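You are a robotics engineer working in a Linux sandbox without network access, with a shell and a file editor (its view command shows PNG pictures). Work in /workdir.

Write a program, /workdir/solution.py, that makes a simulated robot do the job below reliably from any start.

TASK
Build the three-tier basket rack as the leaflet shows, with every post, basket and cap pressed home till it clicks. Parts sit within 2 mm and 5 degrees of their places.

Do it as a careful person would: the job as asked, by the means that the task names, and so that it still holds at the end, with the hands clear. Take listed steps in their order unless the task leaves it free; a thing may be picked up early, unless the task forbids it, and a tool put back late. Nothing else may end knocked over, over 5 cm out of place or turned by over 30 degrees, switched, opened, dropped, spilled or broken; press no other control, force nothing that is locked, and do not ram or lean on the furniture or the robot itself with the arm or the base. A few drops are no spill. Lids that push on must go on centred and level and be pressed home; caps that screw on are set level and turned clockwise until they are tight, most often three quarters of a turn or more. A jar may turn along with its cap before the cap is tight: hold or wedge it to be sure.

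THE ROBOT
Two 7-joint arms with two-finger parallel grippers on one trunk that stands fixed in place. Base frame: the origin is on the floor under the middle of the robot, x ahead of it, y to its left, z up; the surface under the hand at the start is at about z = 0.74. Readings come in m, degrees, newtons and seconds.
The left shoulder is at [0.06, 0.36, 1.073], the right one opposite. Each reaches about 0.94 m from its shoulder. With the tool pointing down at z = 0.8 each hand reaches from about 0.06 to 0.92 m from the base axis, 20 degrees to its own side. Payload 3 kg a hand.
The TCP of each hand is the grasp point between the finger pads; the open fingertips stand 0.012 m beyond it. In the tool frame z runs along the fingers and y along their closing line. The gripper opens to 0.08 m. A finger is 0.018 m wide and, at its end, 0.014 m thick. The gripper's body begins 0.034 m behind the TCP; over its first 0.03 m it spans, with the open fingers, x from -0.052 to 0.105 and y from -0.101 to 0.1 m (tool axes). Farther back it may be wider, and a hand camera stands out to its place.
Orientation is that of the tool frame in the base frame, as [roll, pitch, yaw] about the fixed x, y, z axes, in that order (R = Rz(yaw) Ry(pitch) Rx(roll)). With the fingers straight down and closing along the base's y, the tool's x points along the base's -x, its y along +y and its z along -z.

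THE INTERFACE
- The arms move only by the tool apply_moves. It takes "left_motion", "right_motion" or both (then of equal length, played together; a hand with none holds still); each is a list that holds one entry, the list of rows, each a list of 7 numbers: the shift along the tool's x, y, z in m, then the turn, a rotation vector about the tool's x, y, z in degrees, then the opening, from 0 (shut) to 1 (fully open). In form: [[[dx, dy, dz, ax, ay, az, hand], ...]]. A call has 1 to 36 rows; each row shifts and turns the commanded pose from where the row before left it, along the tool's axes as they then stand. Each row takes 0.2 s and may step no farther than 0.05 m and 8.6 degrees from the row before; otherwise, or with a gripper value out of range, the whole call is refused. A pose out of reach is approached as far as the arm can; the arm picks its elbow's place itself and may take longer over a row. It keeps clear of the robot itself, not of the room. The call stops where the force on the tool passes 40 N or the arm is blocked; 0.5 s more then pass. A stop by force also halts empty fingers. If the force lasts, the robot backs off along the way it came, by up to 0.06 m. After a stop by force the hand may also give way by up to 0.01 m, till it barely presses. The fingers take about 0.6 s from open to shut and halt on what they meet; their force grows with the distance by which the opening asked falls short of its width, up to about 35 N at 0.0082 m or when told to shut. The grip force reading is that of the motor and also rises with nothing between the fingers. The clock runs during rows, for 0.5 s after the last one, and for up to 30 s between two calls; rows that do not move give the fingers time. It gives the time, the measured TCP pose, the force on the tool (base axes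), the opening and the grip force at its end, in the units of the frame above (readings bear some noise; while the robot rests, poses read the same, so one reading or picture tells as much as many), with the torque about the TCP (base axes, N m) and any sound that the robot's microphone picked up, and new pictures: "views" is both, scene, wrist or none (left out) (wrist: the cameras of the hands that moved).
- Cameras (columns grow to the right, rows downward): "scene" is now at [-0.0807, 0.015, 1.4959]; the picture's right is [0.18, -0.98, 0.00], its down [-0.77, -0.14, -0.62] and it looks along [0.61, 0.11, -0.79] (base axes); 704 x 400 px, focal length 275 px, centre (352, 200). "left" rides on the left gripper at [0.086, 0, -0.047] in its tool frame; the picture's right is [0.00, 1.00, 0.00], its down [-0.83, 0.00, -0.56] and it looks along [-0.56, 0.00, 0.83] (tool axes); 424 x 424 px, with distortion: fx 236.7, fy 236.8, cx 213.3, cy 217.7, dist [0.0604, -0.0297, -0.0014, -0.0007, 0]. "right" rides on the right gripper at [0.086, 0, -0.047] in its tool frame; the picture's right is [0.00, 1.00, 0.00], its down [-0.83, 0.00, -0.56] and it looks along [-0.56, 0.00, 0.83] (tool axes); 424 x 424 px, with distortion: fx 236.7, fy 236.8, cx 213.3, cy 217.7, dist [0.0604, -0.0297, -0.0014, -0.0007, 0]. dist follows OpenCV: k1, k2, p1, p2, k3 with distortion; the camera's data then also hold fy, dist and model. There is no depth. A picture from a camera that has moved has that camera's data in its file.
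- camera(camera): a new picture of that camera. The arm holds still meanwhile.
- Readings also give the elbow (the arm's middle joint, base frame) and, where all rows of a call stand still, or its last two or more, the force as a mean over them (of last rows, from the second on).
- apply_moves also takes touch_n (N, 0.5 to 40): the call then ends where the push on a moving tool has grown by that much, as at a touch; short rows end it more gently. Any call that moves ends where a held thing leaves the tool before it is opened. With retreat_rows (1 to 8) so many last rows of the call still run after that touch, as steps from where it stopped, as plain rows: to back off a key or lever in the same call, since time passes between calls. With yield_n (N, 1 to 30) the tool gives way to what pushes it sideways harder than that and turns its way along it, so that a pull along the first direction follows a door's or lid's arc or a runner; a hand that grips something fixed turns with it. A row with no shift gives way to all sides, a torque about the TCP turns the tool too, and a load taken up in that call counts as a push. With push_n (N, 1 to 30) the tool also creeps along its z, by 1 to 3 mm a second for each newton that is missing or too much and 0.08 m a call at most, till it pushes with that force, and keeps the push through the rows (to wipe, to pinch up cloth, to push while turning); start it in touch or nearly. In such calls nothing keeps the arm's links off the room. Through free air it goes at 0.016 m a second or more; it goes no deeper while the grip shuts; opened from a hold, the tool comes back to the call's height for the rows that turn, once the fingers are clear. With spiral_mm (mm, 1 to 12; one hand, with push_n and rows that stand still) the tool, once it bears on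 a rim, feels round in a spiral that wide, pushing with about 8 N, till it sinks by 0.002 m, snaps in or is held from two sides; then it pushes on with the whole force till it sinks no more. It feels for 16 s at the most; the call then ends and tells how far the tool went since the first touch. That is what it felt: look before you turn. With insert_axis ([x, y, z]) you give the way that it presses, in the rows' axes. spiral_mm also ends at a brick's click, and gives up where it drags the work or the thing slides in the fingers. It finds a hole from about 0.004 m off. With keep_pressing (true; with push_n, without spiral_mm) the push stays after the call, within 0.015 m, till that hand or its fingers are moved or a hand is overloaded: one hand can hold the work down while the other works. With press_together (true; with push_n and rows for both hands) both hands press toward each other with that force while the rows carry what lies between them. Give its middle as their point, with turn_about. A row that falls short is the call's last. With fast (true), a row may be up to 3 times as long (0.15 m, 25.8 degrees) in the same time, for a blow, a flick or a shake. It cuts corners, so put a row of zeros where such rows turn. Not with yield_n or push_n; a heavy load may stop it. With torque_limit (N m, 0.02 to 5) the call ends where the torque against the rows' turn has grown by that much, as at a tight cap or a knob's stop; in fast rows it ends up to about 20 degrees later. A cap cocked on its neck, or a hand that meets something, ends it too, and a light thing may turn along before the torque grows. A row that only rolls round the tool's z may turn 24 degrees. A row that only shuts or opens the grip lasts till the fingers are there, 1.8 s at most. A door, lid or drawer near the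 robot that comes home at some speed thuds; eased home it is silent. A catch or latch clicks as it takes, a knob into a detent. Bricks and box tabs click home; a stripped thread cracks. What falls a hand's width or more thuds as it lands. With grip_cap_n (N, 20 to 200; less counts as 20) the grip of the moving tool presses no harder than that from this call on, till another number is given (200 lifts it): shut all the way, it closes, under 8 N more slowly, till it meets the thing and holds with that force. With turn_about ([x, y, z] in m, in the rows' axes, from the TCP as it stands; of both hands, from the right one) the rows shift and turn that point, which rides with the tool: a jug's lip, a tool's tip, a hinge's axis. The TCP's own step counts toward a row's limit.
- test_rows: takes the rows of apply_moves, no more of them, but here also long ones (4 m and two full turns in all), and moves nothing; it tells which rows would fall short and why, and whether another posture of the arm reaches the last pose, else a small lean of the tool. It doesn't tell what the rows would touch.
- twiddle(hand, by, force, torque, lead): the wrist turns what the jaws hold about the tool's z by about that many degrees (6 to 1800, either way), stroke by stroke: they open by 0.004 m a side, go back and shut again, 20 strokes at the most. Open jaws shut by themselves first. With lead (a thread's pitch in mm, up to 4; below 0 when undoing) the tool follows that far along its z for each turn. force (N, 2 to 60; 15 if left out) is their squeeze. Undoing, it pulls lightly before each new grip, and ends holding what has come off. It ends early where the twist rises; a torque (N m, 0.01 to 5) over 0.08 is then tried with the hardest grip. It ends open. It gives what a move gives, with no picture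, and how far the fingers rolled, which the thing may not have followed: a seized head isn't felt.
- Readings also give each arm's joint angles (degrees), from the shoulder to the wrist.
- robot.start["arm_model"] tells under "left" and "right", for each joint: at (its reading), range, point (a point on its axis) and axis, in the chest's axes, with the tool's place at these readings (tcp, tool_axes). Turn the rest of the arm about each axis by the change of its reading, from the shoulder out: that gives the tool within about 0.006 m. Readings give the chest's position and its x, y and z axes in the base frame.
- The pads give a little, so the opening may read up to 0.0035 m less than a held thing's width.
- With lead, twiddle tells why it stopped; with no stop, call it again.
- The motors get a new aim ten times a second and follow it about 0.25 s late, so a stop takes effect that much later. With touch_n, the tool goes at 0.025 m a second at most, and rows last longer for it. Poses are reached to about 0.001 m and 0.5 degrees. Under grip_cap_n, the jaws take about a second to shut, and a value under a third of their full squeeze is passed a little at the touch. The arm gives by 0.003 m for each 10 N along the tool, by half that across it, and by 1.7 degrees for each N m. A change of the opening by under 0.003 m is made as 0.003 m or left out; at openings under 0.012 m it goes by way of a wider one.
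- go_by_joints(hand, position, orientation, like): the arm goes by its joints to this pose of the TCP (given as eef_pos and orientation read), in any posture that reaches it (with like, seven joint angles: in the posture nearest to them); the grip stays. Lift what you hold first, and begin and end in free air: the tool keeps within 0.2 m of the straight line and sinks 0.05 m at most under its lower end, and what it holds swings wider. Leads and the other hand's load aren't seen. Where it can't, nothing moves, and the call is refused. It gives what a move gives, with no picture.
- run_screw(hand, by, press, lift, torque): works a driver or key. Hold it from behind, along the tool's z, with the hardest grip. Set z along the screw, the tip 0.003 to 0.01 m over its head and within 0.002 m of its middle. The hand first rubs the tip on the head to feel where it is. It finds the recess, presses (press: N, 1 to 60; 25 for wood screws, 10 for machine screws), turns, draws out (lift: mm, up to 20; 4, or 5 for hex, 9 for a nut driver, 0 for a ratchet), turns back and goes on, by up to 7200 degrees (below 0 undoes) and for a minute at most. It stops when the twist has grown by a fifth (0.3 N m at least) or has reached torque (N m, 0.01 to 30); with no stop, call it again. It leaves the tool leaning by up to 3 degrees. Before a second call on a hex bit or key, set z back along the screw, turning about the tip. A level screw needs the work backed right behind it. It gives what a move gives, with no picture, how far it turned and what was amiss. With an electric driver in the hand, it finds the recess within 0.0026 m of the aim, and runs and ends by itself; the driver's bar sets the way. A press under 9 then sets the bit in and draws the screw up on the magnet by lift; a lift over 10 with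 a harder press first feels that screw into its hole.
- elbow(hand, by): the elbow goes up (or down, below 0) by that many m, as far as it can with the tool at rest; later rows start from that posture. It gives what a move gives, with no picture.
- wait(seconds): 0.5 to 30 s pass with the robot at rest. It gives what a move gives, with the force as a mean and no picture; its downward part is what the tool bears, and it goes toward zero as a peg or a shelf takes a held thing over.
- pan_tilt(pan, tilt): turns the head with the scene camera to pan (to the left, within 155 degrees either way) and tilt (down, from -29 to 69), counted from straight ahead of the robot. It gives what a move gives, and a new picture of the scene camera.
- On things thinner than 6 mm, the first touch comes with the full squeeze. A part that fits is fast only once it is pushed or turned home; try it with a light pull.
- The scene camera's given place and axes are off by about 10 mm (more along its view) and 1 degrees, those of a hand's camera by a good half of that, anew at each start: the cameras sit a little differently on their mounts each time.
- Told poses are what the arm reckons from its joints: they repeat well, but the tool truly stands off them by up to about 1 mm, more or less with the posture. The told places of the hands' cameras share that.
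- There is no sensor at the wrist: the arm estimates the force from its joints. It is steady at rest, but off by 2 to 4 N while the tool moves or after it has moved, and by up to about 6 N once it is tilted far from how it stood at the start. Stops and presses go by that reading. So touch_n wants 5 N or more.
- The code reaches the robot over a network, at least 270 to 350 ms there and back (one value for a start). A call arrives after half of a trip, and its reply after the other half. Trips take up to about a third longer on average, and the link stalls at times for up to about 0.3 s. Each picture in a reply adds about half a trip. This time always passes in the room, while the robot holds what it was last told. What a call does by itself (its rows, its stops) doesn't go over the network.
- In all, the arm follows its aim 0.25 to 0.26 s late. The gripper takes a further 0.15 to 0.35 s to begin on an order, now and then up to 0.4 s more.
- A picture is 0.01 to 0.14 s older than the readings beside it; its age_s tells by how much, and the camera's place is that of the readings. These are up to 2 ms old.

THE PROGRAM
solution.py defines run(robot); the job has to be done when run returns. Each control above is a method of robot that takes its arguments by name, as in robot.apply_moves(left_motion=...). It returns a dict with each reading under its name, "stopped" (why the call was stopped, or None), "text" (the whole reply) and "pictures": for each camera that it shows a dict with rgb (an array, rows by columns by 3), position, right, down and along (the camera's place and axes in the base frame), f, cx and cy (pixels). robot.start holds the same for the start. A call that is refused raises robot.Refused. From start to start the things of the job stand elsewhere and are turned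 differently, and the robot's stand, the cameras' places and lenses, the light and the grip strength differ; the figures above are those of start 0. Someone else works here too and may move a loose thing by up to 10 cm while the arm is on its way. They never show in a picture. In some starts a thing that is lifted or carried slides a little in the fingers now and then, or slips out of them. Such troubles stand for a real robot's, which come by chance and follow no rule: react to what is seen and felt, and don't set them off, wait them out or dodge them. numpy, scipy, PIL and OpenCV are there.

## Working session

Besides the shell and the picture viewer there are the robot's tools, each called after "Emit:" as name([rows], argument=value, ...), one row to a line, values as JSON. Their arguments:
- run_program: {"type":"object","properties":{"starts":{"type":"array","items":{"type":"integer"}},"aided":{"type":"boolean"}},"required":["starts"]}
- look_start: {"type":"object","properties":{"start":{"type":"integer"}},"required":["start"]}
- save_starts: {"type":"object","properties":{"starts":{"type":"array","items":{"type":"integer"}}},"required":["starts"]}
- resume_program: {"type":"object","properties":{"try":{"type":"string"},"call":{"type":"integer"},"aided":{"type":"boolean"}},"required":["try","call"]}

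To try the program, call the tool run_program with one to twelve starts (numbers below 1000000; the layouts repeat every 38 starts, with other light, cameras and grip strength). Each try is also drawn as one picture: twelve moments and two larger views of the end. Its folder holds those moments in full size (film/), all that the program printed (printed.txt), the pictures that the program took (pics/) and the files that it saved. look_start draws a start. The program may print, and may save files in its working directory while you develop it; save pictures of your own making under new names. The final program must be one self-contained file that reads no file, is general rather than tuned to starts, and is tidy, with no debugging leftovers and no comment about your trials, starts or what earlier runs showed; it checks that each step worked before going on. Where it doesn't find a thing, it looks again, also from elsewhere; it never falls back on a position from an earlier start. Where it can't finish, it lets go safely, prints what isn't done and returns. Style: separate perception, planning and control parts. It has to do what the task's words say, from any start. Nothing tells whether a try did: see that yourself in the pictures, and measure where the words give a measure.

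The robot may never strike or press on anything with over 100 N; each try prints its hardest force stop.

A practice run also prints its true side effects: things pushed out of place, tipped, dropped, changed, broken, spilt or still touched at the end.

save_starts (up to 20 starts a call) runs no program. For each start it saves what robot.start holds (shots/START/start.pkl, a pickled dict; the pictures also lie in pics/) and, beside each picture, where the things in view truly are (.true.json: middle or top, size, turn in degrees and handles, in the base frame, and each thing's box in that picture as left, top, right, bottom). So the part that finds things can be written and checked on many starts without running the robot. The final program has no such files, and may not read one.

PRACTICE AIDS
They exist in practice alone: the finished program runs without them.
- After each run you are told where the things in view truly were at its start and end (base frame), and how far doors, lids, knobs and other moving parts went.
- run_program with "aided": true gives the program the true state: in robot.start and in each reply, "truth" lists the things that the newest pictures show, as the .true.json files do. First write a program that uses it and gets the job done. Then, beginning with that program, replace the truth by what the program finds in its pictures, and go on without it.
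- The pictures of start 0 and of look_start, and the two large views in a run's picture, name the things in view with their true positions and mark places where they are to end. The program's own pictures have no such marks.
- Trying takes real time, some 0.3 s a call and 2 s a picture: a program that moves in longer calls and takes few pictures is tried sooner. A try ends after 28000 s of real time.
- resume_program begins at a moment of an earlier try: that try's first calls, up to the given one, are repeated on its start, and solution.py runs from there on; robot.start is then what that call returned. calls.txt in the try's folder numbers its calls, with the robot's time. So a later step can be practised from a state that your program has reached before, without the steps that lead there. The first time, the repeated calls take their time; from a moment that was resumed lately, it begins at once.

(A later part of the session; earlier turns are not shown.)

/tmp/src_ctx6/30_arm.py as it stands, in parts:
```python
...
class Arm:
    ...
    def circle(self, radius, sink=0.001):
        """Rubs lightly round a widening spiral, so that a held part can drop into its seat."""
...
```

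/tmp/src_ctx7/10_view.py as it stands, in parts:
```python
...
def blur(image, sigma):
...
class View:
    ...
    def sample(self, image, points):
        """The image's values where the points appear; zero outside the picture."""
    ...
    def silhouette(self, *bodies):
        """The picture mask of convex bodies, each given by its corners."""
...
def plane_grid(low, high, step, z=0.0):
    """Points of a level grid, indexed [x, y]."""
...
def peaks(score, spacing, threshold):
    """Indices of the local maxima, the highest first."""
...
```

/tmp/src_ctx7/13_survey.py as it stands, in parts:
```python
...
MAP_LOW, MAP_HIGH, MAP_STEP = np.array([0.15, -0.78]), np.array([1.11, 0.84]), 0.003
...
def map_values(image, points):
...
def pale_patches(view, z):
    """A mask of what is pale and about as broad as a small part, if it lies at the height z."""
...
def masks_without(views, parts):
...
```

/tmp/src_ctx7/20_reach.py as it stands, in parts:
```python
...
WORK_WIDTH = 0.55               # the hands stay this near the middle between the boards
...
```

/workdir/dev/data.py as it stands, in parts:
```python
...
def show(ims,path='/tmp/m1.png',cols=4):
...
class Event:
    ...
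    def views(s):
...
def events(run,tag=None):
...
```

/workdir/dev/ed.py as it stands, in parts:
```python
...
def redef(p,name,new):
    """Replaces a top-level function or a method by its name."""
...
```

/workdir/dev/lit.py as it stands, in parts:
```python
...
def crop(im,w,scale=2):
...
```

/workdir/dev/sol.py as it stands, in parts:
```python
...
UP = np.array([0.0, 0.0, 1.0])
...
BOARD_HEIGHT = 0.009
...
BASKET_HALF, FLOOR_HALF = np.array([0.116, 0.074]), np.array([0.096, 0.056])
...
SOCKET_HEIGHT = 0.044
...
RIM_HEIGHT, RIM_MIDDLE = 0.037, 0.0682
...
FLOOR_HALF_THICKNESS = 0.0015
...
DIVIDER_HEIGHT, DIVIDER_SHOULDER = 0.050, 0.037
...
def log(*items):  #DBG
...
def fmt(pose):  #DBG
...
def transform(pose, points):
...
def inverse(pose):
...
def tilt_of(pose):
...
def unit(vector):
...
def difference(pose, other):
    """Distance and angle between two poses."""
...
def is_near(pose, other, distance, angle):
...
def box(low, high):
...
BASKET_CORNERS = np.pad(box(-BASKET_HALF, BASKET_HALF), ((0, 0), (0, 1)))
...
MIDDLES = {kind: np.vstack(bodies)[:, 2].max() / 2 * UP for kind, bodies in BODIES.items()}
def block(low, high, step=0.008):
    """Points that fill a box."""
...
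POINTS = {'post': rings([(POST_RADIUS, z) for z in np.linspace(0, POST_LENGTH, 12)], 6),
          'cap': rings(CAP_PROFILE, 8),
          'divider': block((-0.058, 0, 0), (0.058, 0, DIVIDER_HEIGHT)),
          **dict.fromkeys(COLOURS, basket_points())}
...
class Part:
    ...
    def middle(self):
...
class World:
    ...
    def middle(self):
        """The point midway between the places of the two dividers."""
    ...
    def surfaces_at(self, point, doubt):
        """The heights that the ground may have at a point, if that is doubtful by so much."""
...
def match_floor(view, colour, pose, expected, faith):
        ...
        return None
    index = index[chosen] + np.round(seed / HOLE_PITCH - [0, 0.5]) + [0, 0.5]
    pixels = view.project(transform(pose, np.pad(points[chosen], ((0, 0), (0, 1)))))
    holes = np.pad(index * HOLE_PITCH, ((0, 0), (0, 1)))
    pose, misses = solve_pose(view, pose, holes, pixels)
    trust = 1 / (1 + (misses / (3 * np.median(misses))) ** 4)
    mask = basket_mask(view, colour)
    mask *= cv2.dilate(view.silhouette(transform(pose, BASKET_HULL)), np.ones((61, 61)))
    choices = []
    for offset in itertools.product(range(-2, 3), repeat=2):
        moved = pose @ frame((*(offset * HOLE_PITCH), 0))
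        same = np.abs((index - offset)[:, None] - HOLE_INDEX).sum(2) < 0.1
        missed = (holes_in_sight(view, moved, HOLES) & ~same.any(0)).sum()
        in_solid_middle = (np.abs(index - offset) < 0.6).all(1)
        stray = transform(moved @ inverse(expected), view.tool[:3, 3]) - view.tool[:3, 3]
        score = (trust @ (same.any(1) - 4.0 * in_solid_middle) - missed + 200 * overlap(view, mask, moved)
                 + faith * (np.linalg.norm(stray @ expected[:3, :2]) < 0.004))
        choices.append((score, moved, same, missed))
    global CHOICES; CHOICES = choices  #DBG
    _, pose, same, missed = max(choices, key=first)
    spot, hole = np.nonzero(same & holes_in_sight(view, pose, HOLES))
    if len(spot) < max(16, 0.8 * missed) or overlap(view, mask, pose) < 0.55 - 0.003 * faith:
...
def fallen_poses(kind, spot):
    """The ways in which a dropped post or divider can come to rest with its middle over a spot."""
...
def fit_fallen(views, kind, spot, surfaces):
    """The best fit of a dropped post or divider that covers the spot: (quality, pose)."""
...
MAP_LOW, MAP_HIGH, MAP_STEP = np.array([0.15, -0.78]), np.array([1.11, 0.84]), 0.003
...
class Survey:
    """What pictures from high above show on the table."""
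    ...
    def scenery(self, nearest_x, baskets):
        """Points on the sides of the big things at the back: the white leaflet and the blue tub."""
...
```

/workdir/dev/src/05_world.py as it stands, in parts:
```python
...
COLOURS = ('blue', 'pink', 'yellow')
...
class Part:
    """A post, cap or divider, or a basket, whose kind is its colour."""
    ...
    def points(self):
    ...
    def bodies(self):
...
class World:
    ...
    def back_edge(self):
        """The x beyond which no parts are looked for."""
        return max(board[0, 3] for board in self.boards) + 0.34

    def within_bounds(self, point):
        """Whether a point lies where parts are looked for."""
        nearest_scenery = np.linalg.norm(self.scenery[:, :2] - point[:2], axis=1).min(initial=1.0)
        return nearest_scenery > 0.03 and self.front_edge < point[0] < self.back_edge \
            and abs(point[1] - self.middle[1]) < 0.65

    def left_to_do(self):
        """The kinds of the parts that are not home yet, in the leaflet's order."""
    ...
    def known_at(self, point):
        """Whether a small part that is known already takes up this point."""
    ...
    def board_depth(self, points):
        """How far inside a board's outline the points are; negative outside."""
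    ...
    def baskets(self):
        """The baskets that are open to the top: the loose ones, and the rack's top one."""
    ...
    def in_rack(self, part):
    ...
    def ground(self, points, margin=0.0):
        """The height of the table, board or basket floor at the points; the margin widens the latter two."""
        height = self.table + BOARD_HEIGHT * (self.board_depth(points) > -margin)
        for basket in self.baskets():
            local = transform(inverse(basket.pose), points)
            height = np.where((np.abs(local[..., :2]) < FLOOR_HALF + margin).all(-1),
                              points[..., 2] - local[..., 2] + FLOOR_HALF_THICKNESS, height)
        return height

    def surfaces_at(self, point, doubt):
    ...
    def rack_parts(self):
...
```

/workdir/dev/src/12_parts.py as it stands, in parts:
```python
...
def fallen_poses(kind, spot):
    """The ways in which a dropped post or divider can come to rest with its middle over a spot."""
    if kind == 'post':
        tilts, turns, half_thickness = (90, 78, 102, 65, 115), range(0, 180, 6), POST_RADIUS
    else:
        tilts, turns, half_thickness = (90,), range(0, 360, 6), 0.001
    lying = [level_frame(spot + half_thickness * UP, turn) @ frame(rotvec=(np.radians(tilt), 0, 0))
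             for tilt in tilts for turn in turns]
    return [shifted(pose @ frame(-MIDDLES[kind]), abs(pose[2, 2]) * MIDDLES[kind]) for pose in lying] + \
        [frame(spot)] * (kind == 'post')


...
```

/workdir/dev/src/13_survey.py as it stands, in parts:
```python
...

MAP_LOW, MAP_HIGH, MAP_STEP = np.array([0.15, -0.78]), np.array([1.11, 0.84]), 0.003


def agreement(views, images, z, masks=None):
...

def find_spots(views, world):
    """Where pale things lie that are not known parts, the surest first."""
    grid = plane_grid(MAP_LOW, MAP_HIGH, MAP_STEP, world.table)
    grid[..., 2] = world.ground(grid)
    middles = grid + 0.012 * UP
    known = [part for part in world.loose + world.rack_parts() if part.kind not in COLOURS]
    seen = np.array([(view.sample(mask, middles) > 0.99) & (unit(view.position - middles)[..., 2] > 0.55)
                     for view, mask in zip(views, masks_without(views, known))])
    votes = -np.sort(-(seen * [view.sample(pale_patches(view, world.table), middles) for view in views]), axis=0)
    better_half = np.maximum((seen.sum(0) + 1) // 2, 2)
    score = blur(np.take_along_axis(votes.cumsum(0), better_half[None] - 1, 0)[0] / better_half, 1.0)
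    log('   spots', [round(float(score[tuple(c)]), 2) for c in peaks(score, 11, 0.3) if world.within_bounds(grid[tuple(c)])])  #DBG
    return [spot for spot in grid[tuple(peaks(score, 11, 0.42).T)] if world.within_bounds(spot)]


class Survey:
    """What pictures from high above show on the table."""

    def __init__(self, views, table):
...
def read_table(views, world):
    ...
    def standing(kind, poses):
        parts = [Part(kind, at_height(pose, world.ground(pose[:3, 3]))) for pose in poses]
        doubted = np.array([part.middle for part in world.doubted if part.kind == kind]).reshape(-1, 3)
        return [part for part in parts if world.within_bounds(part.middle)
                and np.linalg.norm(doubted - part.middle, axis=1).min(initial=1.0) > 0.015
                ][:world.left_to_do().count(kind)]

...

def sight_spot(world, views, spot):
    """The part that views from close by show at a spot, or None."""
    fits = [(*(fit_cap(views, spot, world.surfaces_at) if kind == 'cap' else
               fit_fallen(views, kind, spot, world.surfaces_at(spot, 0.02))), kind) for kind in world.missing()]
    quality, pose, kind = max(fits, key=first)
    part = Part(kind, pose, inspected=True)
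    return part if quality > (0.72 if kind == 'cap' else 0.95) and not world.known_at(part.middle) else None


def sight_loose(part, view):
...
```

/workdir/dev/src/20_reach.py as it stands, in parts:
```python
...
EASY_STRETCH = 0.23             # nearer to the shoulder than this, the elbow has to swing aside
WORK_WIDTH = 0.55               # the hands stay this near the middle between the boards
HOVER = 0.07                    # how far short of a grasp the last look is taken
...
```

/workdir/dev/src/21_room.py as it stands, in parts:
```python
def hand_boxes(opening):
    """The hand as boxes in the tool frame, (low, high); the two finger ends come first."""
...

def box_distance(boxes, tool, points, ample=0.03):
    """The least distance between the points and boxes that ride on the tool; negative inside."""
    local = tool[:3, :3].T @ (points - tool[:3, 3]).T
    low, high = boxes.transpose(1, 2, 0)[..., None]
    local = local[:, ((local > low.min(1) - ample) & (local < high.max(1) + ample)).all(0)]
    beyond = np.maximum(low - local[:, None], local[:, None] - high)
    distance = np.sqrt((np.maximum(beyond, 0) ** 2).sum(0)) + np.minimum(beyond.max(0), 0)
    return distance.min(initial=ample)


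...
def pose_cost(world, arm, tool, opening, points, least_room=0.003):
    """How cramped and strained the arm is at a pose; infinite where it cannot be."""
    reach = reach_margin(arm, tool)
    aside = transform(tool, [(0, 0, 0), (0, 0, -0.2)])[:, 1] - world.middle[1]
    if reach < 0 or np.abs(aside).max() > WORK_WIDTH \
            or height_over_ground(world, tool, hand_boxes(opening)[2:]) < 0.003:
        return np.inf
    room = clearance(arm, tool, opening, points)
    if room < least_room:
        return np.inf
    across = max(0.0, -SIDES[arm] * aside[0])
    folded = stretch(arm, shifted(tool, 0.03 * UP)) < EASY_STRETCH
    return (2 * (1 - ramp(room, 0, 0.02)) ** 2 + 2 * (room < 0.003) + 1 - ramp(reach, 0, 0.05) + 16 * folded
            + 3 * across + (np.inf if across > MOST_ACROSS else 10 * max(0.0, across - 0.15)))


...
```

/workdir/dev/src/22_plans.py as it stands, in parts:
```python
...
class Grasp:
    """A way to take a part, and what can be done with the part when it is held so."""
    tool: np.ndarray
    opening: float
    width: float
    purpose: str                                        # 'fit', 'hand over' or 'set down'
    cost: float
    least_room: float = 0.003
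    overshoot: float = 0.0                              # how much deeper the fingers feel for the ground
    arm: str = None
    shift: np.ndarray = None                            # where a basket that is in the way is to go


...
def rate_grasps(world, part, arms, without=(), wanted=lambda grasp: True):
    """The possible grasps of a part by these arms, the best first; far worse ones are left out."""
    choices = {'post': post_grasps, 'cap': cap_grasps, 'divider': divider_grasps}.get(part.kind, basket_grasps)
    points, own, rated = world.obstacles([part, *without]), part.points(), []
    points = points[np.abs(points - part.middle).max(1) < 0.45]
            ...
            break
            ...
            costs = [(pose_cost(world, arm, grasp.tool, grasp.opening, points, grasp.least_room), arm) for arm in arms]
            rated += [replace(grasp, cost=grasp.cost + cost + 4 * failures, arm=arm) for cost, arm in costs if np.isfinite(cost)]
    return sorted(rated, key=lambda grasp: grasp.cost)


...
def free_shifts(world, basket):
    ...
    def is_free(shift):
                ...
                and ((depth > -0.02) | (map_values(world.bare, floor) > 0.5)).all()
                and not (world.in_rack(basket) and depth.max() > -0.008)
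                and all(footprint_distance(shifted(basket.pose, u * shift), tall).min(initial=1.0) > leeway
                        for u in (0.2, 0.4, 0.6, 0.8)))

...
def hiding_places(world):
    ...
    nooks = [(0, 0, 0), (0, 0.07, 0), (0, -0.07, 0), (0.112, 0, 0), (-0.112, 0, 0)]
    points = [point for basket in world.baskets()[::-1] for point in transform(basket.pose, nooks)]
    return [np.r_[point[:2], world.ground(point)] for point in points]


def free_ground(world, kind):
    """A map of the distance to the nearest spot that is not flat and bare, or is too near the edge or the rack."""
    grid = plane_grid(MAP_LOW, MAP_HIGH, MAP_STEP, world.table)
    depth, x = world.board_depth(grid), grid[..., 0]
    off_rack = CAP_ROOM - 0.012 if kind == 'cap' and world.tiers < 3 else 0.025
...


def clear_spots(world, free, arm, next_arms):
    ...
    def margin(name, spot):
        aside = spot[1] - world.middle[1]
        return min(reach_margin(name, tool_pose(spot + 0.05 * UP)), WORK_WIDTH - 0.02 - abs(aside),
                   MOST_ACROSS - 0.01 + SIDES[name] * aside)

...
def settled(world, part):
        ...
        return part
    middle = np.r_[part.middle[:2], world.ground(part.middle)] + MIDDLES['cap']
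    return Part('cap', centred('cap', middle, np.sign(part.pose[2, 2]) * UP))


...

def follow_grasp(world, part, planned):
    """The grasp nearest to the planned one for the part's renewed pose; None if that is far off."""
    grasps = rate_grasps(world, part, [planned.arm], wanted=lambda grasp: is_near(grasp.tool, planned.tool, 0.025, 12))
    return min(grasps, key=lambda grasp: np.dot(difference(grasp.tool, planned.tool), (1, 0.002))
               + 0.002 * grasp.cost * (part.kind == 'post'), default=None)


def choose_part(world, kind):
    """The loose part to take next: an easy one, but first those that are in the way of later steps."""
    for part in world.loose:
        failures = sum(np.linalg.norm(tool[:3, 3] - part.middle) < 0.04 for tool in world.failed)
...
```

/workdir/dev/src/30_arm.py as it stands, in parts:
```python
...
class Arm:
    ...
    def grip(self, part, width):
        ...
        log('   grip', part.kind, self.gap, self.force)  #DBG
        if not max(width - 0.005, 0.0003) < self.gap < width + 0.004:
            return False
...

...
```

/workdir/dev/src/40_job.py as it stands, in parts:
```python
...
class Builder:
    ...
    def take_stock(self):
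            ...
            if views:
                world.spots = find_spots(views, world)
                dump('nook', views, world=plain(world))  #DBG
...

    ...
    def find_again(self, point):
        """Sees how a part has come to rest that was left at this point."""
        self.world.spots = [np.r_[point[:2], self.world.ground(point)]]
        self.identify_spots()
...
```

View /tmp/m1.png

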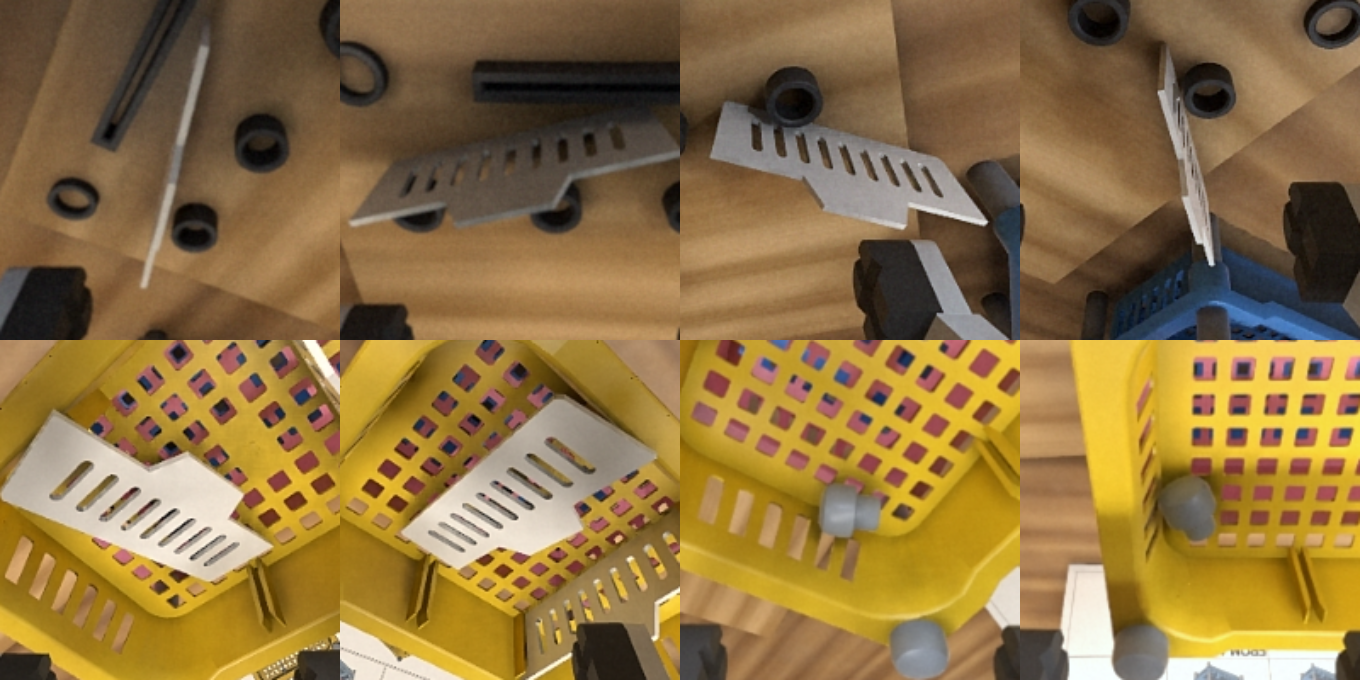

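```bash
cd /workdir/runs; awk '$1>=2150 && $1<=2300' 045_start250/log.txt | grep -v "posts\|slide\|elbow\|cap fits\|follow" | cut -c1-150; echo; awk '$1>=940' 045_start249/log.txt | grep  "TROUBLE\|pick\|shift\|aside\|STOP\|DROP\|  rack\|snap" | cut -c1-140 | head -50; cd ../dev;  cat > /tmp/t1.py <<'EOF'
from data import *
ims=[]
e=[e for e in events('045_start250','nook') if e.clock>2300]
for v in e[0].views+e[1].views[:1]: ims.append(v.rgb)
show(ims,cols=3)
EOF
./py -W ignore /tmp/t1.py
```

```text
 2158    locate cap (722.1 -296.2 760.3 | -0.6 88.2 0.6) -> (721.1 -295.6 760.1 | -0.4 88.4 0.5)
 2164    grip cap 0.0202 [-0.7, 0.6, -0.1]
 2166    held 0.32 (-14.2 0.0 12.4 | 180.0 64.5 180.0) -> (-14.6 1.1 12.4 | -180.0 64.5 -180.0)
 2166    load not seen
 2166 put aside right (750.0 -341.8 751.3 | 0.0 -15.5 90.0) [90. 49.  0.]
 2179    down at (-0.6 -0.0 0.6 | -0.3 0.1 -0.0)
 2196    spot [ 0.75  -0.345  0.749] ('cap', '(750.1 -339.4 749.6 | -0.6 -0.6 0.0)')
 2196 pick cap (750.1 -339.4 749.6 | -0.6 -0.6 0.0)
 2196    grasp right fit 0.06 [0. 0. 0.] 0.096
 2199    locate cap (750.1 -339.4 749.6 | -0.6 -0.6 0.0) -> (750.1 -339.4 749.6 | -0.6 -0.8 0.0)
 2206    grip cap 0.0204 [-0.1, 0.0, -1.1]
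 2207 fit cap right
 2207 INJECT cap [ 0.7   -0.236  0.964]
 2214    STOP injected drop (700.5 -236.3 963.9 | 179.8 -0.1 -171.6) 0.0
 2214 TROUBLE the cap slipped out of the fingers
 2222    off 0 2.1 0.2 (420.0 -418.0 1120.5 | 180.0 0.0 180.0) [-7.1, -34.6, -1.6, 144.1, -0.9, 70.7, -8.2]
 2257    spots [0.98]
 2257 survey {'post': 0, 'cap': 0, 'divider': 2, 'blue': 0, 'pink': 0, 'yellow': 0} table 0.7405 edge 0.44999999999999996
 2269    spot [ 0.714 -0.255  0.749] ('cap', '(710.1 -256.4 749.3 | -0.2 -0.4 0.0)')
 2279    spots [0.47, 0.46, 0.43, 0.35]
 2297    spot [0.45  0.207 0.74 ] None

  954 pick cap (352.4 -363.7 750.5 | 2.4 88.7 -2.4)
  974 put aside right (603.0 -285.0 759.2 | 90.0 90.0 90.0) [0. 1. 0.]
  994 pick cap (603.1 -291.0 759.4 | -0.8 88.3 0.8)
 1014 put aside right (617.7 -298.4 750.3 | 0.0 -15.0 30.0) [30. 49.  0.]
 1044 pick cap (620.2 -300.1 749.0 | -0.6 -0.7 0.0)
 1060    rack (590.3 39.6 926.2 | 0.0 0.0 90.0)
 1070    heard snap
 1073 pick cap (512.4 -25.1 747.1 | -68.7 26.4 -14.6)
 1086 TROUBLE the fingers missed the cap
 1154 pick cap (397.1 203.6 750.7 | 85.0 -69.8 -57.7)
 1174 put aside left (617.7 358.4 750.3 | 0.0 -15.2 -30.0) [-30.  49.  -0.]
 1221 pick cap (618.1 358.1 748.9 | -0.0 -0.9 0.0)
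 1242    rack (591.1 13.6 926.5 | 0.0 0.0 70.3)
 1244    rack (591.1 13.6 926.9 | 0.0 0.0 70.4)
 1253    heard snap
 1257 shift yellow [0.08 0.08 0.  ]
 1257 pick yellow (592.0 13.3 925.5 | 0.0 0.0 70.4)
 1304 pick cap (596.7 -82.0 750.9 | 85.7 -30.0 -28.8)
 1310 TROUBLE the cap is not where it was
 1363 pick cap (592.7 -94.2 750.9 | 90.3 -30.0 -27.3)
 1375 put aside right (636.0 -214.6 759.2 | 90.0 -90.0 -30.0) [60.  1. -0.]
 1398 pick cap (635.7 -217.1 760.0 | 89.9 -30.0 -29.6)
 1411 put aside right (616.8 -281.9 750.5 | 0.0 -17.2 60.0) [60. 49.  0.]
 1440 pick cap (618.5 -282.0 748.7 | -0.5 -0.4 0.0)
 1456    rack (666.9 93.2 934.3 | 0.0 0.0 69.4)
 1491    rack (668.1 93.6 934.9 | 0.0 0.0 69.7)
 1527    rack (671.2 95.5 934.7 | 0.0 0.0 70.2)
 1558    heard snap
 1561 pick divider (432.0 357.0 748.5 | 0.0 0.0 92.0)
 1592    rack (675.7 106.7 930.2 | 0.0 0.0 69.6)
 1643    rack (674.7 106.0 930.2 | 0.0 0.0 69.8)
 1694    rack (676.7 104.6 930.2 | 0.0 0.0 70.1)
 1722    rack (676.1 104.0 929.0 | 0.0 0.0 69.7)
 1773    rack (679.6 102.7 930.1 | 0.0 0.0 70.1)
 1824    rack (676.6 105.3 929.5 | 0.0 0.0 70.1)
 1874 TROUBLE the divider does not go into its slots
 1878    rack (678.0 105.4 930.1 | 0.0 0.0 70.5)
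 1929    rack (669.0 108.6 930.1 | 0.0 0.0 70.7)
 1945    rack (666.1 107.8 929.6 | 0.0 0.0 70.1)
 1962    rack (663.6 107.3 929.8 | 0.0 0.0 70.1)
 1978    rack (668.8 108.5 930.0 | 0.0 0.0 70.4)
 1993    rack (665.1 107.6 930.0 | 0.0 0.0 70.2)
 2008 TROUBLE the divider does not go into its slots
 2010 put aside left (693.0 136.5 932.9 | 0.5 -0.0 160.8) [-19.  -0.  -1.]
 2016    STOP injected drop (689.5 137.9 996.1 | 178.5 0.1 161.4) 0.0018
 2016 TROUBLE the left arm met something on its way
 2018 put aside left (693.0 136.5 932.9 | 0.5 -0.0 160.8) [-19.  -0.  -1.]
 2152 pick divider (456.0 -276.0 748.5 | 0.0 0.0 92.0)
 2178    rack (669.4 105.3 929.7 | 0.0 0.0 69.4)
 2230    rack (670.7 107.9 929.9 | 0.0 0.0 69.1)
```

View /tmp/m1.png

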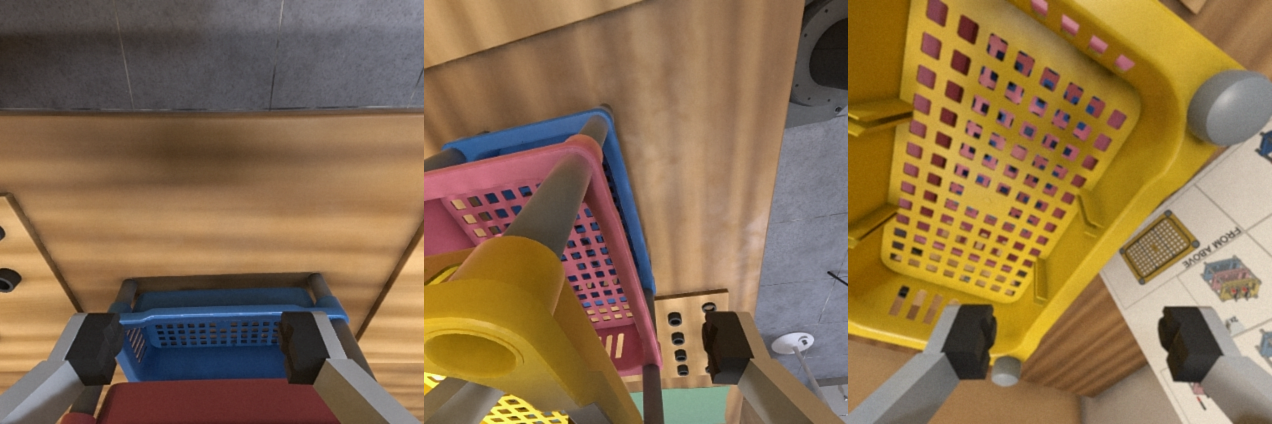

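```bash
cd /workdir/runs; ls 045_start250/film | tail -4; grep "  rack" 045_start250/log.txt | tail -4; awk '$1>=2300 && $1<2500' 045_start250/log.txt | grep "spot\|stock" | cut -c1-140; awk '$1>=1070 && $1<=1090' 045_start249/log.txt | cut -c1-160; python3 -c "
from PIL import Image
im=Image.open('045_start250/film.png'); print(im.size); im.crop((0,600,1280,1000)).save('/tmp/m1.png')"
```

```text
08_2222s.png
09_2593s.png
10_3030s.png
11_3486s.png
 1716    rack (686.3 24.4 927.5 | 0.0 0.0 90.7)
 2091    rack (687.5 24.0 926.4 | 0.0 0.0 90.8)
 2455    rack (685.4 39.7 927.5 | 0.0 0.0 91.9)
 2457    rack (685.3 40.0 927.3 | 0.0 0.0 92.0)
 2313    spot [0.45  0.255 0.74 ] None
 2330    spot [0.453 0.288 0.74 ] None
 2344    spot [0.45  0.207 0.74 ] None
 2356    spot [0.45  0.255 0.74 ] None
 2368    spot [0.453 0.288 0.74 ] None
 2388    spots []
 2405    spots []
 2418    spots []
 2432    spots []
 2432 stock {'post': 0, 'cap': 1, 'divider': 2, 'blue': 0, 'pink': 0, 'yellow': 0}
 1070    heard snap
 1070    press 20 (653.2 -64.8 982.6 | 179.9 -0.6 -160.4) 0.0203
 1073 pick cap (512.4 -25.1 747.1 | -68.7 26.4 -14.6)
 1073    grasp right set down 20.36 [66.  0.  0.] 0.21
 1077    follow [(0.55, array([-0.0006, -0.0013, -0.    ])), (0.27, array([ 0.0004, -0.0003, -0.    ]))]
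 1077    locate cap (512.4 -25.1 747.1 | -68.7 26.4 -14.6) -> (511.8 -26.4 747.1 | -68.6 26.4 -14.5)
 1083    grip cap 0.0042 [-0.1, 1.6, 5.8]
 1086 TROUBLE the fingers missed the cap
 1088    off 0 4.4 3.7 (518.4 -11.7 1021.0 | 180.0 0.0 -114.3) [54.1, 7.0, -16.0, 118.1, -2.0, 53.8, -26.8]
(1280, 1000)
```

View /tmp/m1.png

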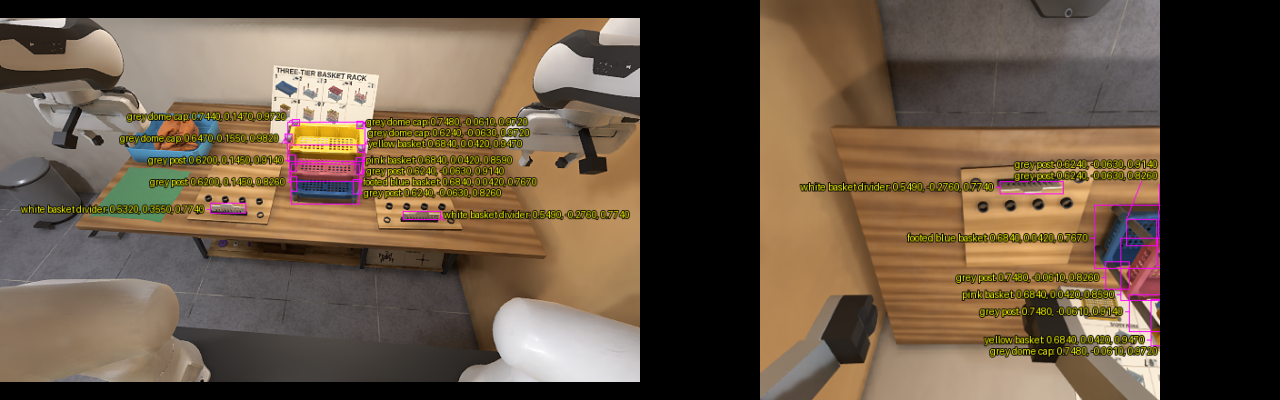

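```bash
cd /workdir/dev; cp -r src /tmp/src_ctx8; cat > /tmp/t3.py <<'EOF'
from data import *
import glob
ims=[]
for run in ['045_start236','045_start263','044_start237','044_start243']:
    e=events(run,'survey')[0]; w=e.world; w.site=w.rack
    s=Survey(e.views,w.table)
    im=np.dstack([s.wood*255]*3).clip(0,255).astype(np.uint8).copy()
    im[w.bare&(s.wood<.5)]=(0,120,0)
    for p in w.scenery: c=((p[:2]-MAP_LOW)/MAP_STEP).astype(int); cv2.circle(im,(int(c[1]),int(c[0])),1,(255,0,0),-1)
    r=int((w.back_edge-MAP_LOW[0])/MAP_STEP); im[r]=(0,0,255)
    for dy in(-.65,.65): im[:,int((w.middle[1]+dy-MAP_LOW[1])/MAP_STEP)]=(0,0,255)
    print(run,w.front_edge,w.back_edge,w.middle,w.scenery[:,0].min())
    ims.append(im[::-1,::-1])
show(ims,cols=2)
EOF
./py -W ignore /tmp/t3.py
```

```text
045_start236 0.399 0.847 [ 0.486  -0.0495  0.7482] 0.678
045_start263 0.402 0.8380000000000001 [0.486  0.069  0.7488] 0.7170000000000001
044_start237 0.44999999999999996 0.871 [0.528  0.003  0.7481] 0.768
044_start243 0.44999999999999996 0.883 [0.5355 0.051  0.7486] 0.765
```

View /tmp/m1.png

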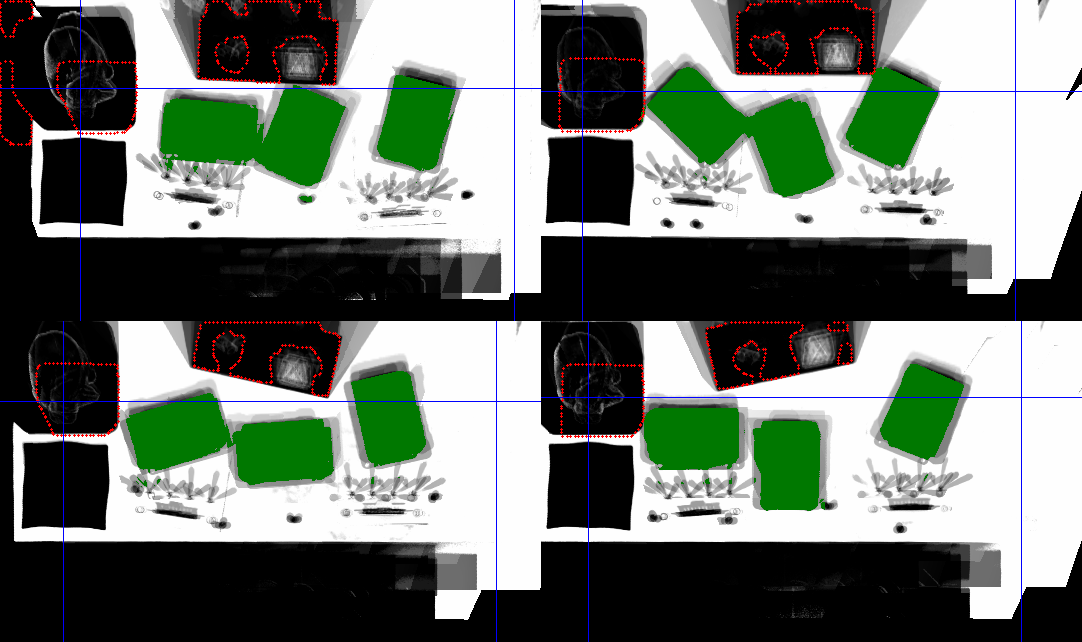

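```bash
cd /workdir/dev; ./pe <<'EOF'
# A: keep a basket's hold
redef('22_plans.py','follow_grasp','''def follow_grasp(world, part, planned):
    """The grasp nearest to the planned one for the part's renewed pose; None if that is far off."""
    def wanted(grasp):
        return is_near(grasp.tool, planned.tool, 0.025, 12) \\
            and (part.kind not in COLOURS or is_near(inverse(part.pose) @ grasp.tool, planned.hold, 0.001, 1))

    return min(rate_grasps(world, part, [planned.arm], wanted=wanted), default=None,
               key=lambda grasp: np.dot(difference(grasp.tool, planned.tool), (1, 0.002))
               + 0.002 * grasp.cost * (part.kind == 'post'))
''')
sub('22_plans.py','''    arm: str = None
''','''    arm: str = None
    hold: np.ndarray = None                             # the tool's pose in the part's frame
''')
sub('22_plans.py','''            rated += [replace(grasp, cost=grasp.cost + cost + 4 * failures, arm=arm) for cost, arm in costs if np.isfinite(cost)]''',
'''            rated += [replace(grasp, cost=grasp.cost + cost + 4 * failures, arm=arm, hold=inverse(part.pose) @ grasp.tool)
                      for cost, arm in costs if np.isfinite(cost)]''')
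# B: paleness, grip
sub('13_survey.py','''    part = Part(kind, pose, inspected=True)
    return part if quality > (0.72 if kind == 'cap' else 0.95) and not world.known_at(part.middle) else None
''','''    part = Part(kind, pose, inspected=True)
    convincing = quality > (0.72 if kind == 'cap' else 0.95) and paleness(views, part) > 0.1
    return part if convincing and not world.known_at(part.middle) else None
''')
sub('13_survey.py','''def sight_spot(world''','''def paleness(views, part):
    """How pale the pictures are where a part would be; the boards' dark holders are not pale at all."""
    masks = [view.silhouette(*part.bodies()) * view.clear for view in views]
    return sum((view.pale * mask).sum() for view, mask in zip(views, masks)) / (np.sum(masks) + 1)


def sight_spot(world''')
sub('30_arm.py','self.gap < width + 0.004:','self.gap < width + 0.002:')
# H: the rack's feet stand at its corners
sub('22_plans.py','''                and not (world.in_rack(basket) and depth.max() > -0.008)
''','''                and not (world.in_rack(basket) and world.board_depth(transform(pose, BASKET_CORNERS)).max() > -0.008)
''')
# F: bounds
sub('05_world.py','''        """The x beyond which no parts are looked for."""''','''        """The x beyond which the big things at the back may stand."""''')
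sub('05_world.py','''    def within_bounds(self, point):
        """Whether a point lies where parts are looked for."""
        nearest_scenery = np.linalg.norm(self.scenery[:, :2] - point[:2], axis=1).min(initial=1.0)
        return nearest_scenery > 0.03 and self.front_edge < point[0] < self.back_edge \\
            and abs(point[1] - self.middle[1]) < 0.65

''','')
sub('13_survey.py','''def find_spots(views, world):''','''def within_bounds(world, point):
    """Whether a point lies where parts are looked for."""
    nearest_scenery = np.linalg.norm(world.scenery[:, :2] - point[:2], axis=1).min(initial=1.0)
    farthest = FARTHEST_PART if map_values(world.bare, [point])[0] > 0.5 else world.back_edge
    return nearest_scenery > 0.03 and world.front_edge < point[0] < farthest and abs(point[1] - world.middle[1]) < 0.65


def find_spots(views, world):''')
sub('13_survey.py','world.within_bounds(part.middle)','within_bounds(world, part.middle)')
sub('13_survey.py','''np.array([1.11, 0.84]), 0.003
''','''np.array([1.11, 0.84]), 0.003
FARTHEST_PART = 0.95                                    # no hand gets at a part beyond this x
''')
# G: the rim's ends are ground too
redef('13_survey.py','find_spots','''def find_spots(views, world):
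    """Where pale things lie that are not known parts, the surest first; then those on a basket's ends."""
    known = [part for part in world.loose + world.rack_parts() if part.kind not in COLOURS]
    masks, patches = masks_without(views, known), [pale_patches(view, world.table) for view in views]

    def spots_on(grid, allowed):
        middles = grid + 0.012 * UP
        seen = np.array([(view.sample(mask, middles) > 0.99) & (unit(view.position - middles)[..., 2] > 0.55)
                         for view, mask in zip(views, masks)])
        votes = -np.sort(-(seen * [view.sample(image, middles) for view, image in zip(views, patches)]), axis=0)
        better_half = np.maximum((seen.sum(0) + 1) // 2, 2)
        score = blur(np.take_along_axis(votes.cumsum(0), better_half[None] - 1, 0)[0] / better_half * allowed, 1.0)
        log('   spots', [round(float(score[tuple(c)]), 2) for c in peaks(score, 11, 0.3) if within_bounds(world, grid[tuple(c)])])  #DBG
        return [spot for spot in grid[tuple(peaks(score, 11, 0.42).T)] if within_bounds(world, spot)]

    lower, upper = (world.on_ground(plane_grid(MAP_LOW, MAP_HIGH, MAP_STEP, world.table + z)) for z in (0, 0.3))
    return spots_on(lower, True) + spots_on(upper, upper[..., 2] > lower[..., 2] + 0.02)
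''')
sub('05_world.py','''        """The height of the table, board or basket floor at the points; the margin widens the latter two."""
        height = self.table + BOARD_HEIGHT * (self.board_depth(points) > -margin)
        for basket in self.baskets():
            local = transform(inverse(basket.pose), points)
            height = np.where((np.abs(local[..., :2]) < FLOOR_HALF + margin).all(-1),
                              points[..., 2] - local[..., 2] + FLOOR_HALF_THICKNESS, height)
        return height
''','''        """The height of the table, board or basket at the points; the margin widens the latter two.

        The flat ends of a basket's rim count for the points that lie above them.
        """
        height = self.table + BOARD_HEIGHT * (self.board_depth(points) > -margin)
        for basket in self.baskets():
            local = transform(inverse(basket.pose), points)
            level, across = points[..., 2] - local[..., 2], np.abs(local[..., :2])
            over_end = (across < BASKET_HALF + margin).all(-1) & (across[..., 0] > FLOOR_HALF[0] - margin) \\
                & (local[..., 2] > RIM_HEIGHT)
            height = np.where((across < FLOOR_HALF + margin).all(-1), level + FLOOR_HALF_THICKNESS, height)
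            height = np.where(over_end, level + SOCKET_HEIGHT, height)
        return height

    def on_ground(self, points):
        return np.concatenate([points[..., :2], self.ground(points)[..., None]], -1)
''')
sub('40_job.py',"[np.r_[point[:2], self.world.ground(point)]]","[self.world.on_ground(point)]")
sub('22_plans.py','''    points = [point for basket in world.baskets()[::-1] for point in transform(basket.pose, nooks)]
    return [np.r_[point[:2], world.ground(point)] for point in points]
''','''    return [point for basket in world.baskets()[::-1] for point in world.on_ground(transform(basket.pose, nooks))]
''')
sub('22_plans.py','''    grid = plane_grid(MAP_LOW, MAP_HIGH, MAP_STEP, world.table)
    depth, x =''','''    grid = plane_grid(MAP_LOW, MAP_HIGH, MAP_STEP, world.table)
    depth, x =''')
sub('22_plans.py',"middle = np.r_[part.middle[:2], world.ground(part.middle)] + MIDDLES['cap']","middle = world.on_ground(part.middle) + MIDDLES['cap']")
# hand's corners instead of two points
sub('21_room.py','''    aside = transform(tool, [(0, 0, 0), (0, 0, -0.2)])[:, 1] - world.middle[1]
    if reach < 0 or np.abs(aside).max() > WORK_WIDTH \\
''','''    aside = transform(tool, HAND_OUTLINE)[:, 1] - world.middle[1]
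    if reach < 0 or np.abs(aside).max() > WORK_WIDTH \\
''')
sub('21_room.py','''def box_distance(''','''HAND_OUTLINE = np.vstack([np.zeros(3), *(box(low, high) for low, high in hand_boxes(0)[4:]),
                          box((-0.08, -0.08, -0.2), (0.08, 0.08, -0.2))])


def box_distance(''')
sub('20_reach.py','WORK_WIDTH = 0.55               # the hands stay this near the middle between the boards','WORK_WIDTH = 0.66               # all of a hand stays this near the middle between the boards')
sub('22_plans.py','WORK_WIDTH - 0.02 - abs(aside)','WORK_WIDTH - 0.13 - abs(aside)')
# C: standing and leaning dividers
sub('12_parts.py','''        tilts, turns, half_thickness = (90,), range(0, 360, 6), 0.001
''','''        tilts, turns, half_thickness = (90, 60, 30, 6), range(0, 360, 6), 0.001
''')
EOF
grep -n "WORK_WIDTH\|within_bounds\|back_edge" src/* | cut -c1-150; sed -n 125,163p src/10_view.py
```

```text
src/05_world.py:88:    def back_edge(self):
src/13_survey.py:86:def within_bounds(world, point):
src/13_survey.py:89:    farthest = FARTHEST_PART if map_values(world.bare, [point])[0] > 0.5 else world.back_edge
src/13_survey.py:105:        log('   spots', [round(float(score[tuple(c)]), 2) for c in peaks(score, 11, 0.3) if within_bounds(world, grid[tuple(c)])]
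src/13_survey.py:106:        return [spot for spot in grid[tuple(peaks(score, 11, 0.42).T)] if within_bounds(world, spot)]
src/13_survey.py:216:        return [part for part in parts if within_bounds(world, part.middle)
src/20_reach.py:7:WORK_WIDTH = 0.66               # all of a hand stays this near the middle between the boards
src/21_room.py:54:    if reach < 0 or np.abs(aside).max() > WORK_WIDTH \
src/22_plans.py:382:    free = ((depth > 0.002) | (depth < -0.002) & world.bare) & (world.front_edge + 0.015 < x) & (x < world.back_edge)
src/22_plans.py:397:        return min(reach_margin(name, tool_pose(spot + 0.05 * UP)), WORK_WIDTH - 0.13 - abs(aside),
        front, back = depth > 0, depth <= 0
        shares = depth[front, None] / (depth[front, None] - depth[back])
        cuts = corners[front, None] + shares[..., None] * (corners[back] - corners[front, None])
        return np.vstack([corners[front], cuts.reshape(-1, 3)])

    def tint(self, colour):
        """An image that is high on a basket of this colour, and low on what shows through its holes."""
        hue = {'blue': -self.warmth, 'pink': self.rosiness, 'yellow': -self.rosiness}[colour] / self.unglared
        return hue * np.minimum((self.light + 10) / (blur(self.light, 6) + 10), 1)

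    def coloured(self, colour):
        warmth, rosiness = blur(self.warmth / self.unglared, 0.8), blur(self.rosiness / self.unglared, 0.8)
        if colour == 'blue':
            return warmth < -0.13
        if colour == 'pink':
            return (rosiness > 0.09) & (rosiness > 0.62 * warmth)
        return (rosiness < -0.06) & (warmth > 0.2)


def sample_pixels(image, pixels):
    flat = np.asarray(pixels, np.float32).reshape(-1, 2)
    padded = np.pad(flat, ((0, -len(flat) % 256), (0, 0))).reshape(-1, 256, 2)
    values = cv2.remap(image, padded, None, cv2.INTER_LINEAR, borderValue=0)
    values = values.reshape(-1, *image.shape[2:])[:len(flat)]
    return values.reshape(*np.shape(pixels)[:-1], *image.shape[2:])


def plane_grid(low, high, step, z=0.0):
    """Points of a level grid, indexed [x, y]."""
    xs, ys = (np.arange(a, b + step / 2, step) for a, b in zip(low, high))
    return np.stack(np.meshgrid(xs, ys, [z], indexing='ij'), -1)[:, :, 0]


def peaks(score, spacing, threshold):
    """Indices of the local maxima, the highest first."""
    found = np.argwhere((score == ndimage.maximum_filter(score, spacing)) & (score > threshold))
    return found[np.argsort(-score[tuple(found.T)])]
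```

```bash
cd /workdir/dev; ./pe <<'EOF'
sub('12_parts.py','''    choices = []
    for surface in surfaces:
        for pose in fallen_poses(kind, np.r_[spot[:2], surface]):
            shifts = (spot - transform(pose, POINTS[kind])) * [1, 1, 0]
''','''    choices = []
    extent = POINTS[kind] if kind == 'post' else block((-0.058, -0.012, 0), (0.058, 0.012, DIVIDER_HEIGHT), 0.006)
    for surface in surfaces:
        for pose in fallen_poses(kind, np.r_[spot[:2], surface]):
            shifts = 0.006 * np.unique(np.round((spot - transform(pose, extent)) * [1, 1, 0] / 0.006), axis=0)
''')
EOF
cat > /tmp/t4.py <<'EOF'
from data import *
import sol,glob
sol.log=lambda *a:None
for run,lo,hi in [('045_start264',760,1000),('045_start266',1065,1250),('045_start254',1050,1400),('045_start252',880,1300),('045_start255',1490,1700),('045_start256',1100,1400)]:
    for e in events(run,'spot'):
        if lo<e.clock<hi:
            w=e.world; w.site=w.rack; t=time.time(); vs=e.views
            q,p=fit_fallen(vs,'divider',e.spot,w.surfaces_at(e.spot,.02))
            print(run[-3:],round(e.clock),e.spot.round(3),'old',e.result and fmt(e.result.pose),'new',round(q,2),fmt(p),round(tilt_of(p)),round(paleness(vs,Part('divider',p)),2),round(time.time()-t,1))
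EOF
./py -W ignore /tmp/t4.py
```

```text
264 819 [0.525 0.27  0.749] old None new 0.63 (508.5 256.1 745.5 | 80.3 -0.6 105.8) 80 0.16 1.1
264 832 [0.531 0.222 0.749] old None new 1.25 (508.9 257.4 747.6 | 0.4 -0.1 105.3) 0 0.38 1.1
264 840 [0.525 0.27  0.749] old None new 1.34 (508.4 257.3 748.1 | 0.2 -0.6 105.8) 1 0.32 1.1
264 855 [0.531 0.222 0.749] old None new 1.07 (506.9 256.9 750.1 | -2.4 0.2 -74.6) 2 0.28 1.2
266 1118 [ 0.507 -0.141  0.749] old None new 1.43 (536.9 -99.4 748.3 | 0.7 -0.1 52.1) 1 0.81 1.3
266 1129 [ 0.567 -0.066  0.74 ] old None new 0.95 (532.1 -98.8 751.7 | -4.2 -0.4 -128.1) 4 0.52 2.0
266 1143 [ 0.552 -0.099  0.749] old None new 1.23 (533.9 -100.6 751.2 | -2.1 0.1 -127.8) 2 0.42 1.2
266 1153 [ 0.528 -0.114  0.749] old None new 1.32 (534.9 -100.7 750.0 | 0.6 -0.1 52.1) 1 0.63 1.2
266 1163 [ 0.507 -0.141  0.749] old None new 1.3 (534.5 -100.2 750.1 | 1.4 -0.2 52.3) 1 0.53 1.3
266 1175 [ 0.567 -0.066  0.74 ] old None new 1.74 (535.2 -101.1 748.9 | -0.2 -0.1 52.1) 0 0.77 1.9
266 1185 [ 0.552 -0.099  0.749] old None new 1.23 (533.9 -99.7 750.8 | -2.5 0.2 -127.8) 3 0.51 1.1
266 1202 [ 0.528 -0.114  0.749] old None new 1.22 (533.4 -98.7 751.5 | 3.0 -0.6 52.6) 3 0.73 1.1
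266 1223 [ 0.522 -0.132  0.749] old None new 0.93 (533.7 -100.2 752.3 | 4.0 -0.6 52.2) 4 0.24 1.1
266 1234 [ 0.564 -0.069  0.749] old None new 1.48 (533.6 -99.9 751.0 | 1.8 -0.1 52.2) 2 0.75 1.8
266 1246 [ 0.522 -0.132  0.749] old None new 1.17 (533.4 -100.3 750.7 | -3.0 0.1 -127.7) 3 0.47 1.1
254 1107 [ 0.693 -0.033  0.927] old None new 1.38 (676.4 -48.5 949.0 | 88.0 -20.2 -175.9) 88 0.7 1.2
254 1114 [ 0.822 -0.129  0.739] old None new 0.2 (769.0 -97.6 737.8 | -2.2 1.5 166.0) 3 0.0 0.9
254 1125 [ 0.693 -0.033  0.927] old None new 1.34 (676.5 -48.4 950.0 | 89.8 -19.8 -176.5) 90 0.66 1.1
254 1134 [ 0.822 -0.129  0.739] old None new 0.23 (769.1 -67.1 741.0 | 61.5 -0.9 -7.3) 62 0.0 0.9
254 1162 [ 0.642 -0.039  0.927] old None new 1.53 (676.9 -47.9 949.5 | 89.4 -20.2 -175.8) 89 0.66 1.7
254 1179 [ 0.666 -0.024  0.927] old (676.3 -47.7 946.9 | 87.2 -20.1 -175.5) new 1.64 (676.3 -47.7 946.9 | 87.2 -20.1 -175.5) 87 0.79 1.1
254 1236 [ 0.675 -0.039  0.927] old None new 0.55 (674.1 -29.6 919.3 | 17.4 -1.6 172.5) 17 0.55 1.1
254 1255 [ 0.684 -0.015  0.927] old (676.3 -48.3 946.5 | 87.1 -19.9 -175.4) new 1.74 (676.5 -48.5 946.1 | 87.2 -19.7 -175.2) 87 0.86 1.1
254 1308 [ 0.711 -0.018  0.927] old (676.4 -48.5 949.0 | 87.6 -20.2 -175.8) new 1.53 (676.2 -48.5 948.9 | 86.9 -20.2 -175.7) 87 0.78 1.1
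254 1363 [ 0.675 -0.03   0.927] old (676.4 -48.6 948.3 | 87.8 -20.0 -175.8) new 1.57 (676.2 -48.6 948.2 | 87.3 -20.0 -175.8) 87 0.76 1.1
252 942 [0.438 0.129 0.749] old (473.5 148.5 753.4 | 87.8 5.2 -53.4) new 1.68 (473.5 148.5 753.4 | 87.8 5.2 -53.4) 88 0.92 2.2
252 1086 [0.444 0.114 0.74 ] old (473.2 142.7 752.5 | 87.2 5.6 -61.2) new 1.63 (473.2 142.8 752.5 | 87.1 5.7 -61.2) 87 0.91 2.2
252 1161 [0.441 0.111 0.74 ] old (476.1 128.1 751.2 | 88.6 9.8 -74.1) new 1.62 (476.1 128.1 751.2 | 88.6 9.8 -74.1) 89 0.91 2.2
252 1183 [0.464 0.073 0.74 ] old (487.6 87.7 746.9 | 90.4 4.2 -74.1) new 1.75 (487.6 87.7 746.9 | 90.4 4.2 -74.1) 90 0.9 1.2
252 1204 [0.451 0.057 0.74 ] old (479.6 69.9 741.3 | 89.3 -0.6 -73.8) new 1.78 (479.6 69.9 741.3 | 89.2 -0.6 -73.8) 89 0.89 1.1
252 1230 [0.407 0.051 0.74 ] old (437.1 57.7 741.7 | 88.7 -0.6 -73.5) new 1.78 (437.1 57.7 741.6 | 88.6 -0.6 -73.5) 89 0.9 1.1
255 1557 [0.6   0.24  0.749] old (562.4 241.7 756.7 | 87.8 -15.9 84.0) new 1.64 (562.4 241.9 756.6 | 87.3 -15.9 84.1) 87 0.91 2.3
256 1160 [0.558 0.285 0.749] old (550.6 250.4 767.1 | 109.0 0.1 173.3) new 1.57 (550.6 250.4 767.1 | 109.0 0.2 173.3) 109 0.84 1.2
256 1292 [0.549 0.285 0.749] old (550.6 250.1 766.6 | 108.4 0.1 173.4) new 1.58 (550.6 250.1 766.6 | 108.4 0.1 173.4) 108 0.85 1.2
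256 1379 [0.543 0.288 0.749] old (551.0 250.4 766.7 | 108.1 0.3 175.3) new 1.59 (551.0 250.4 766.7 | 108.1 0.3 175.3) 108 0.84 1.2
```

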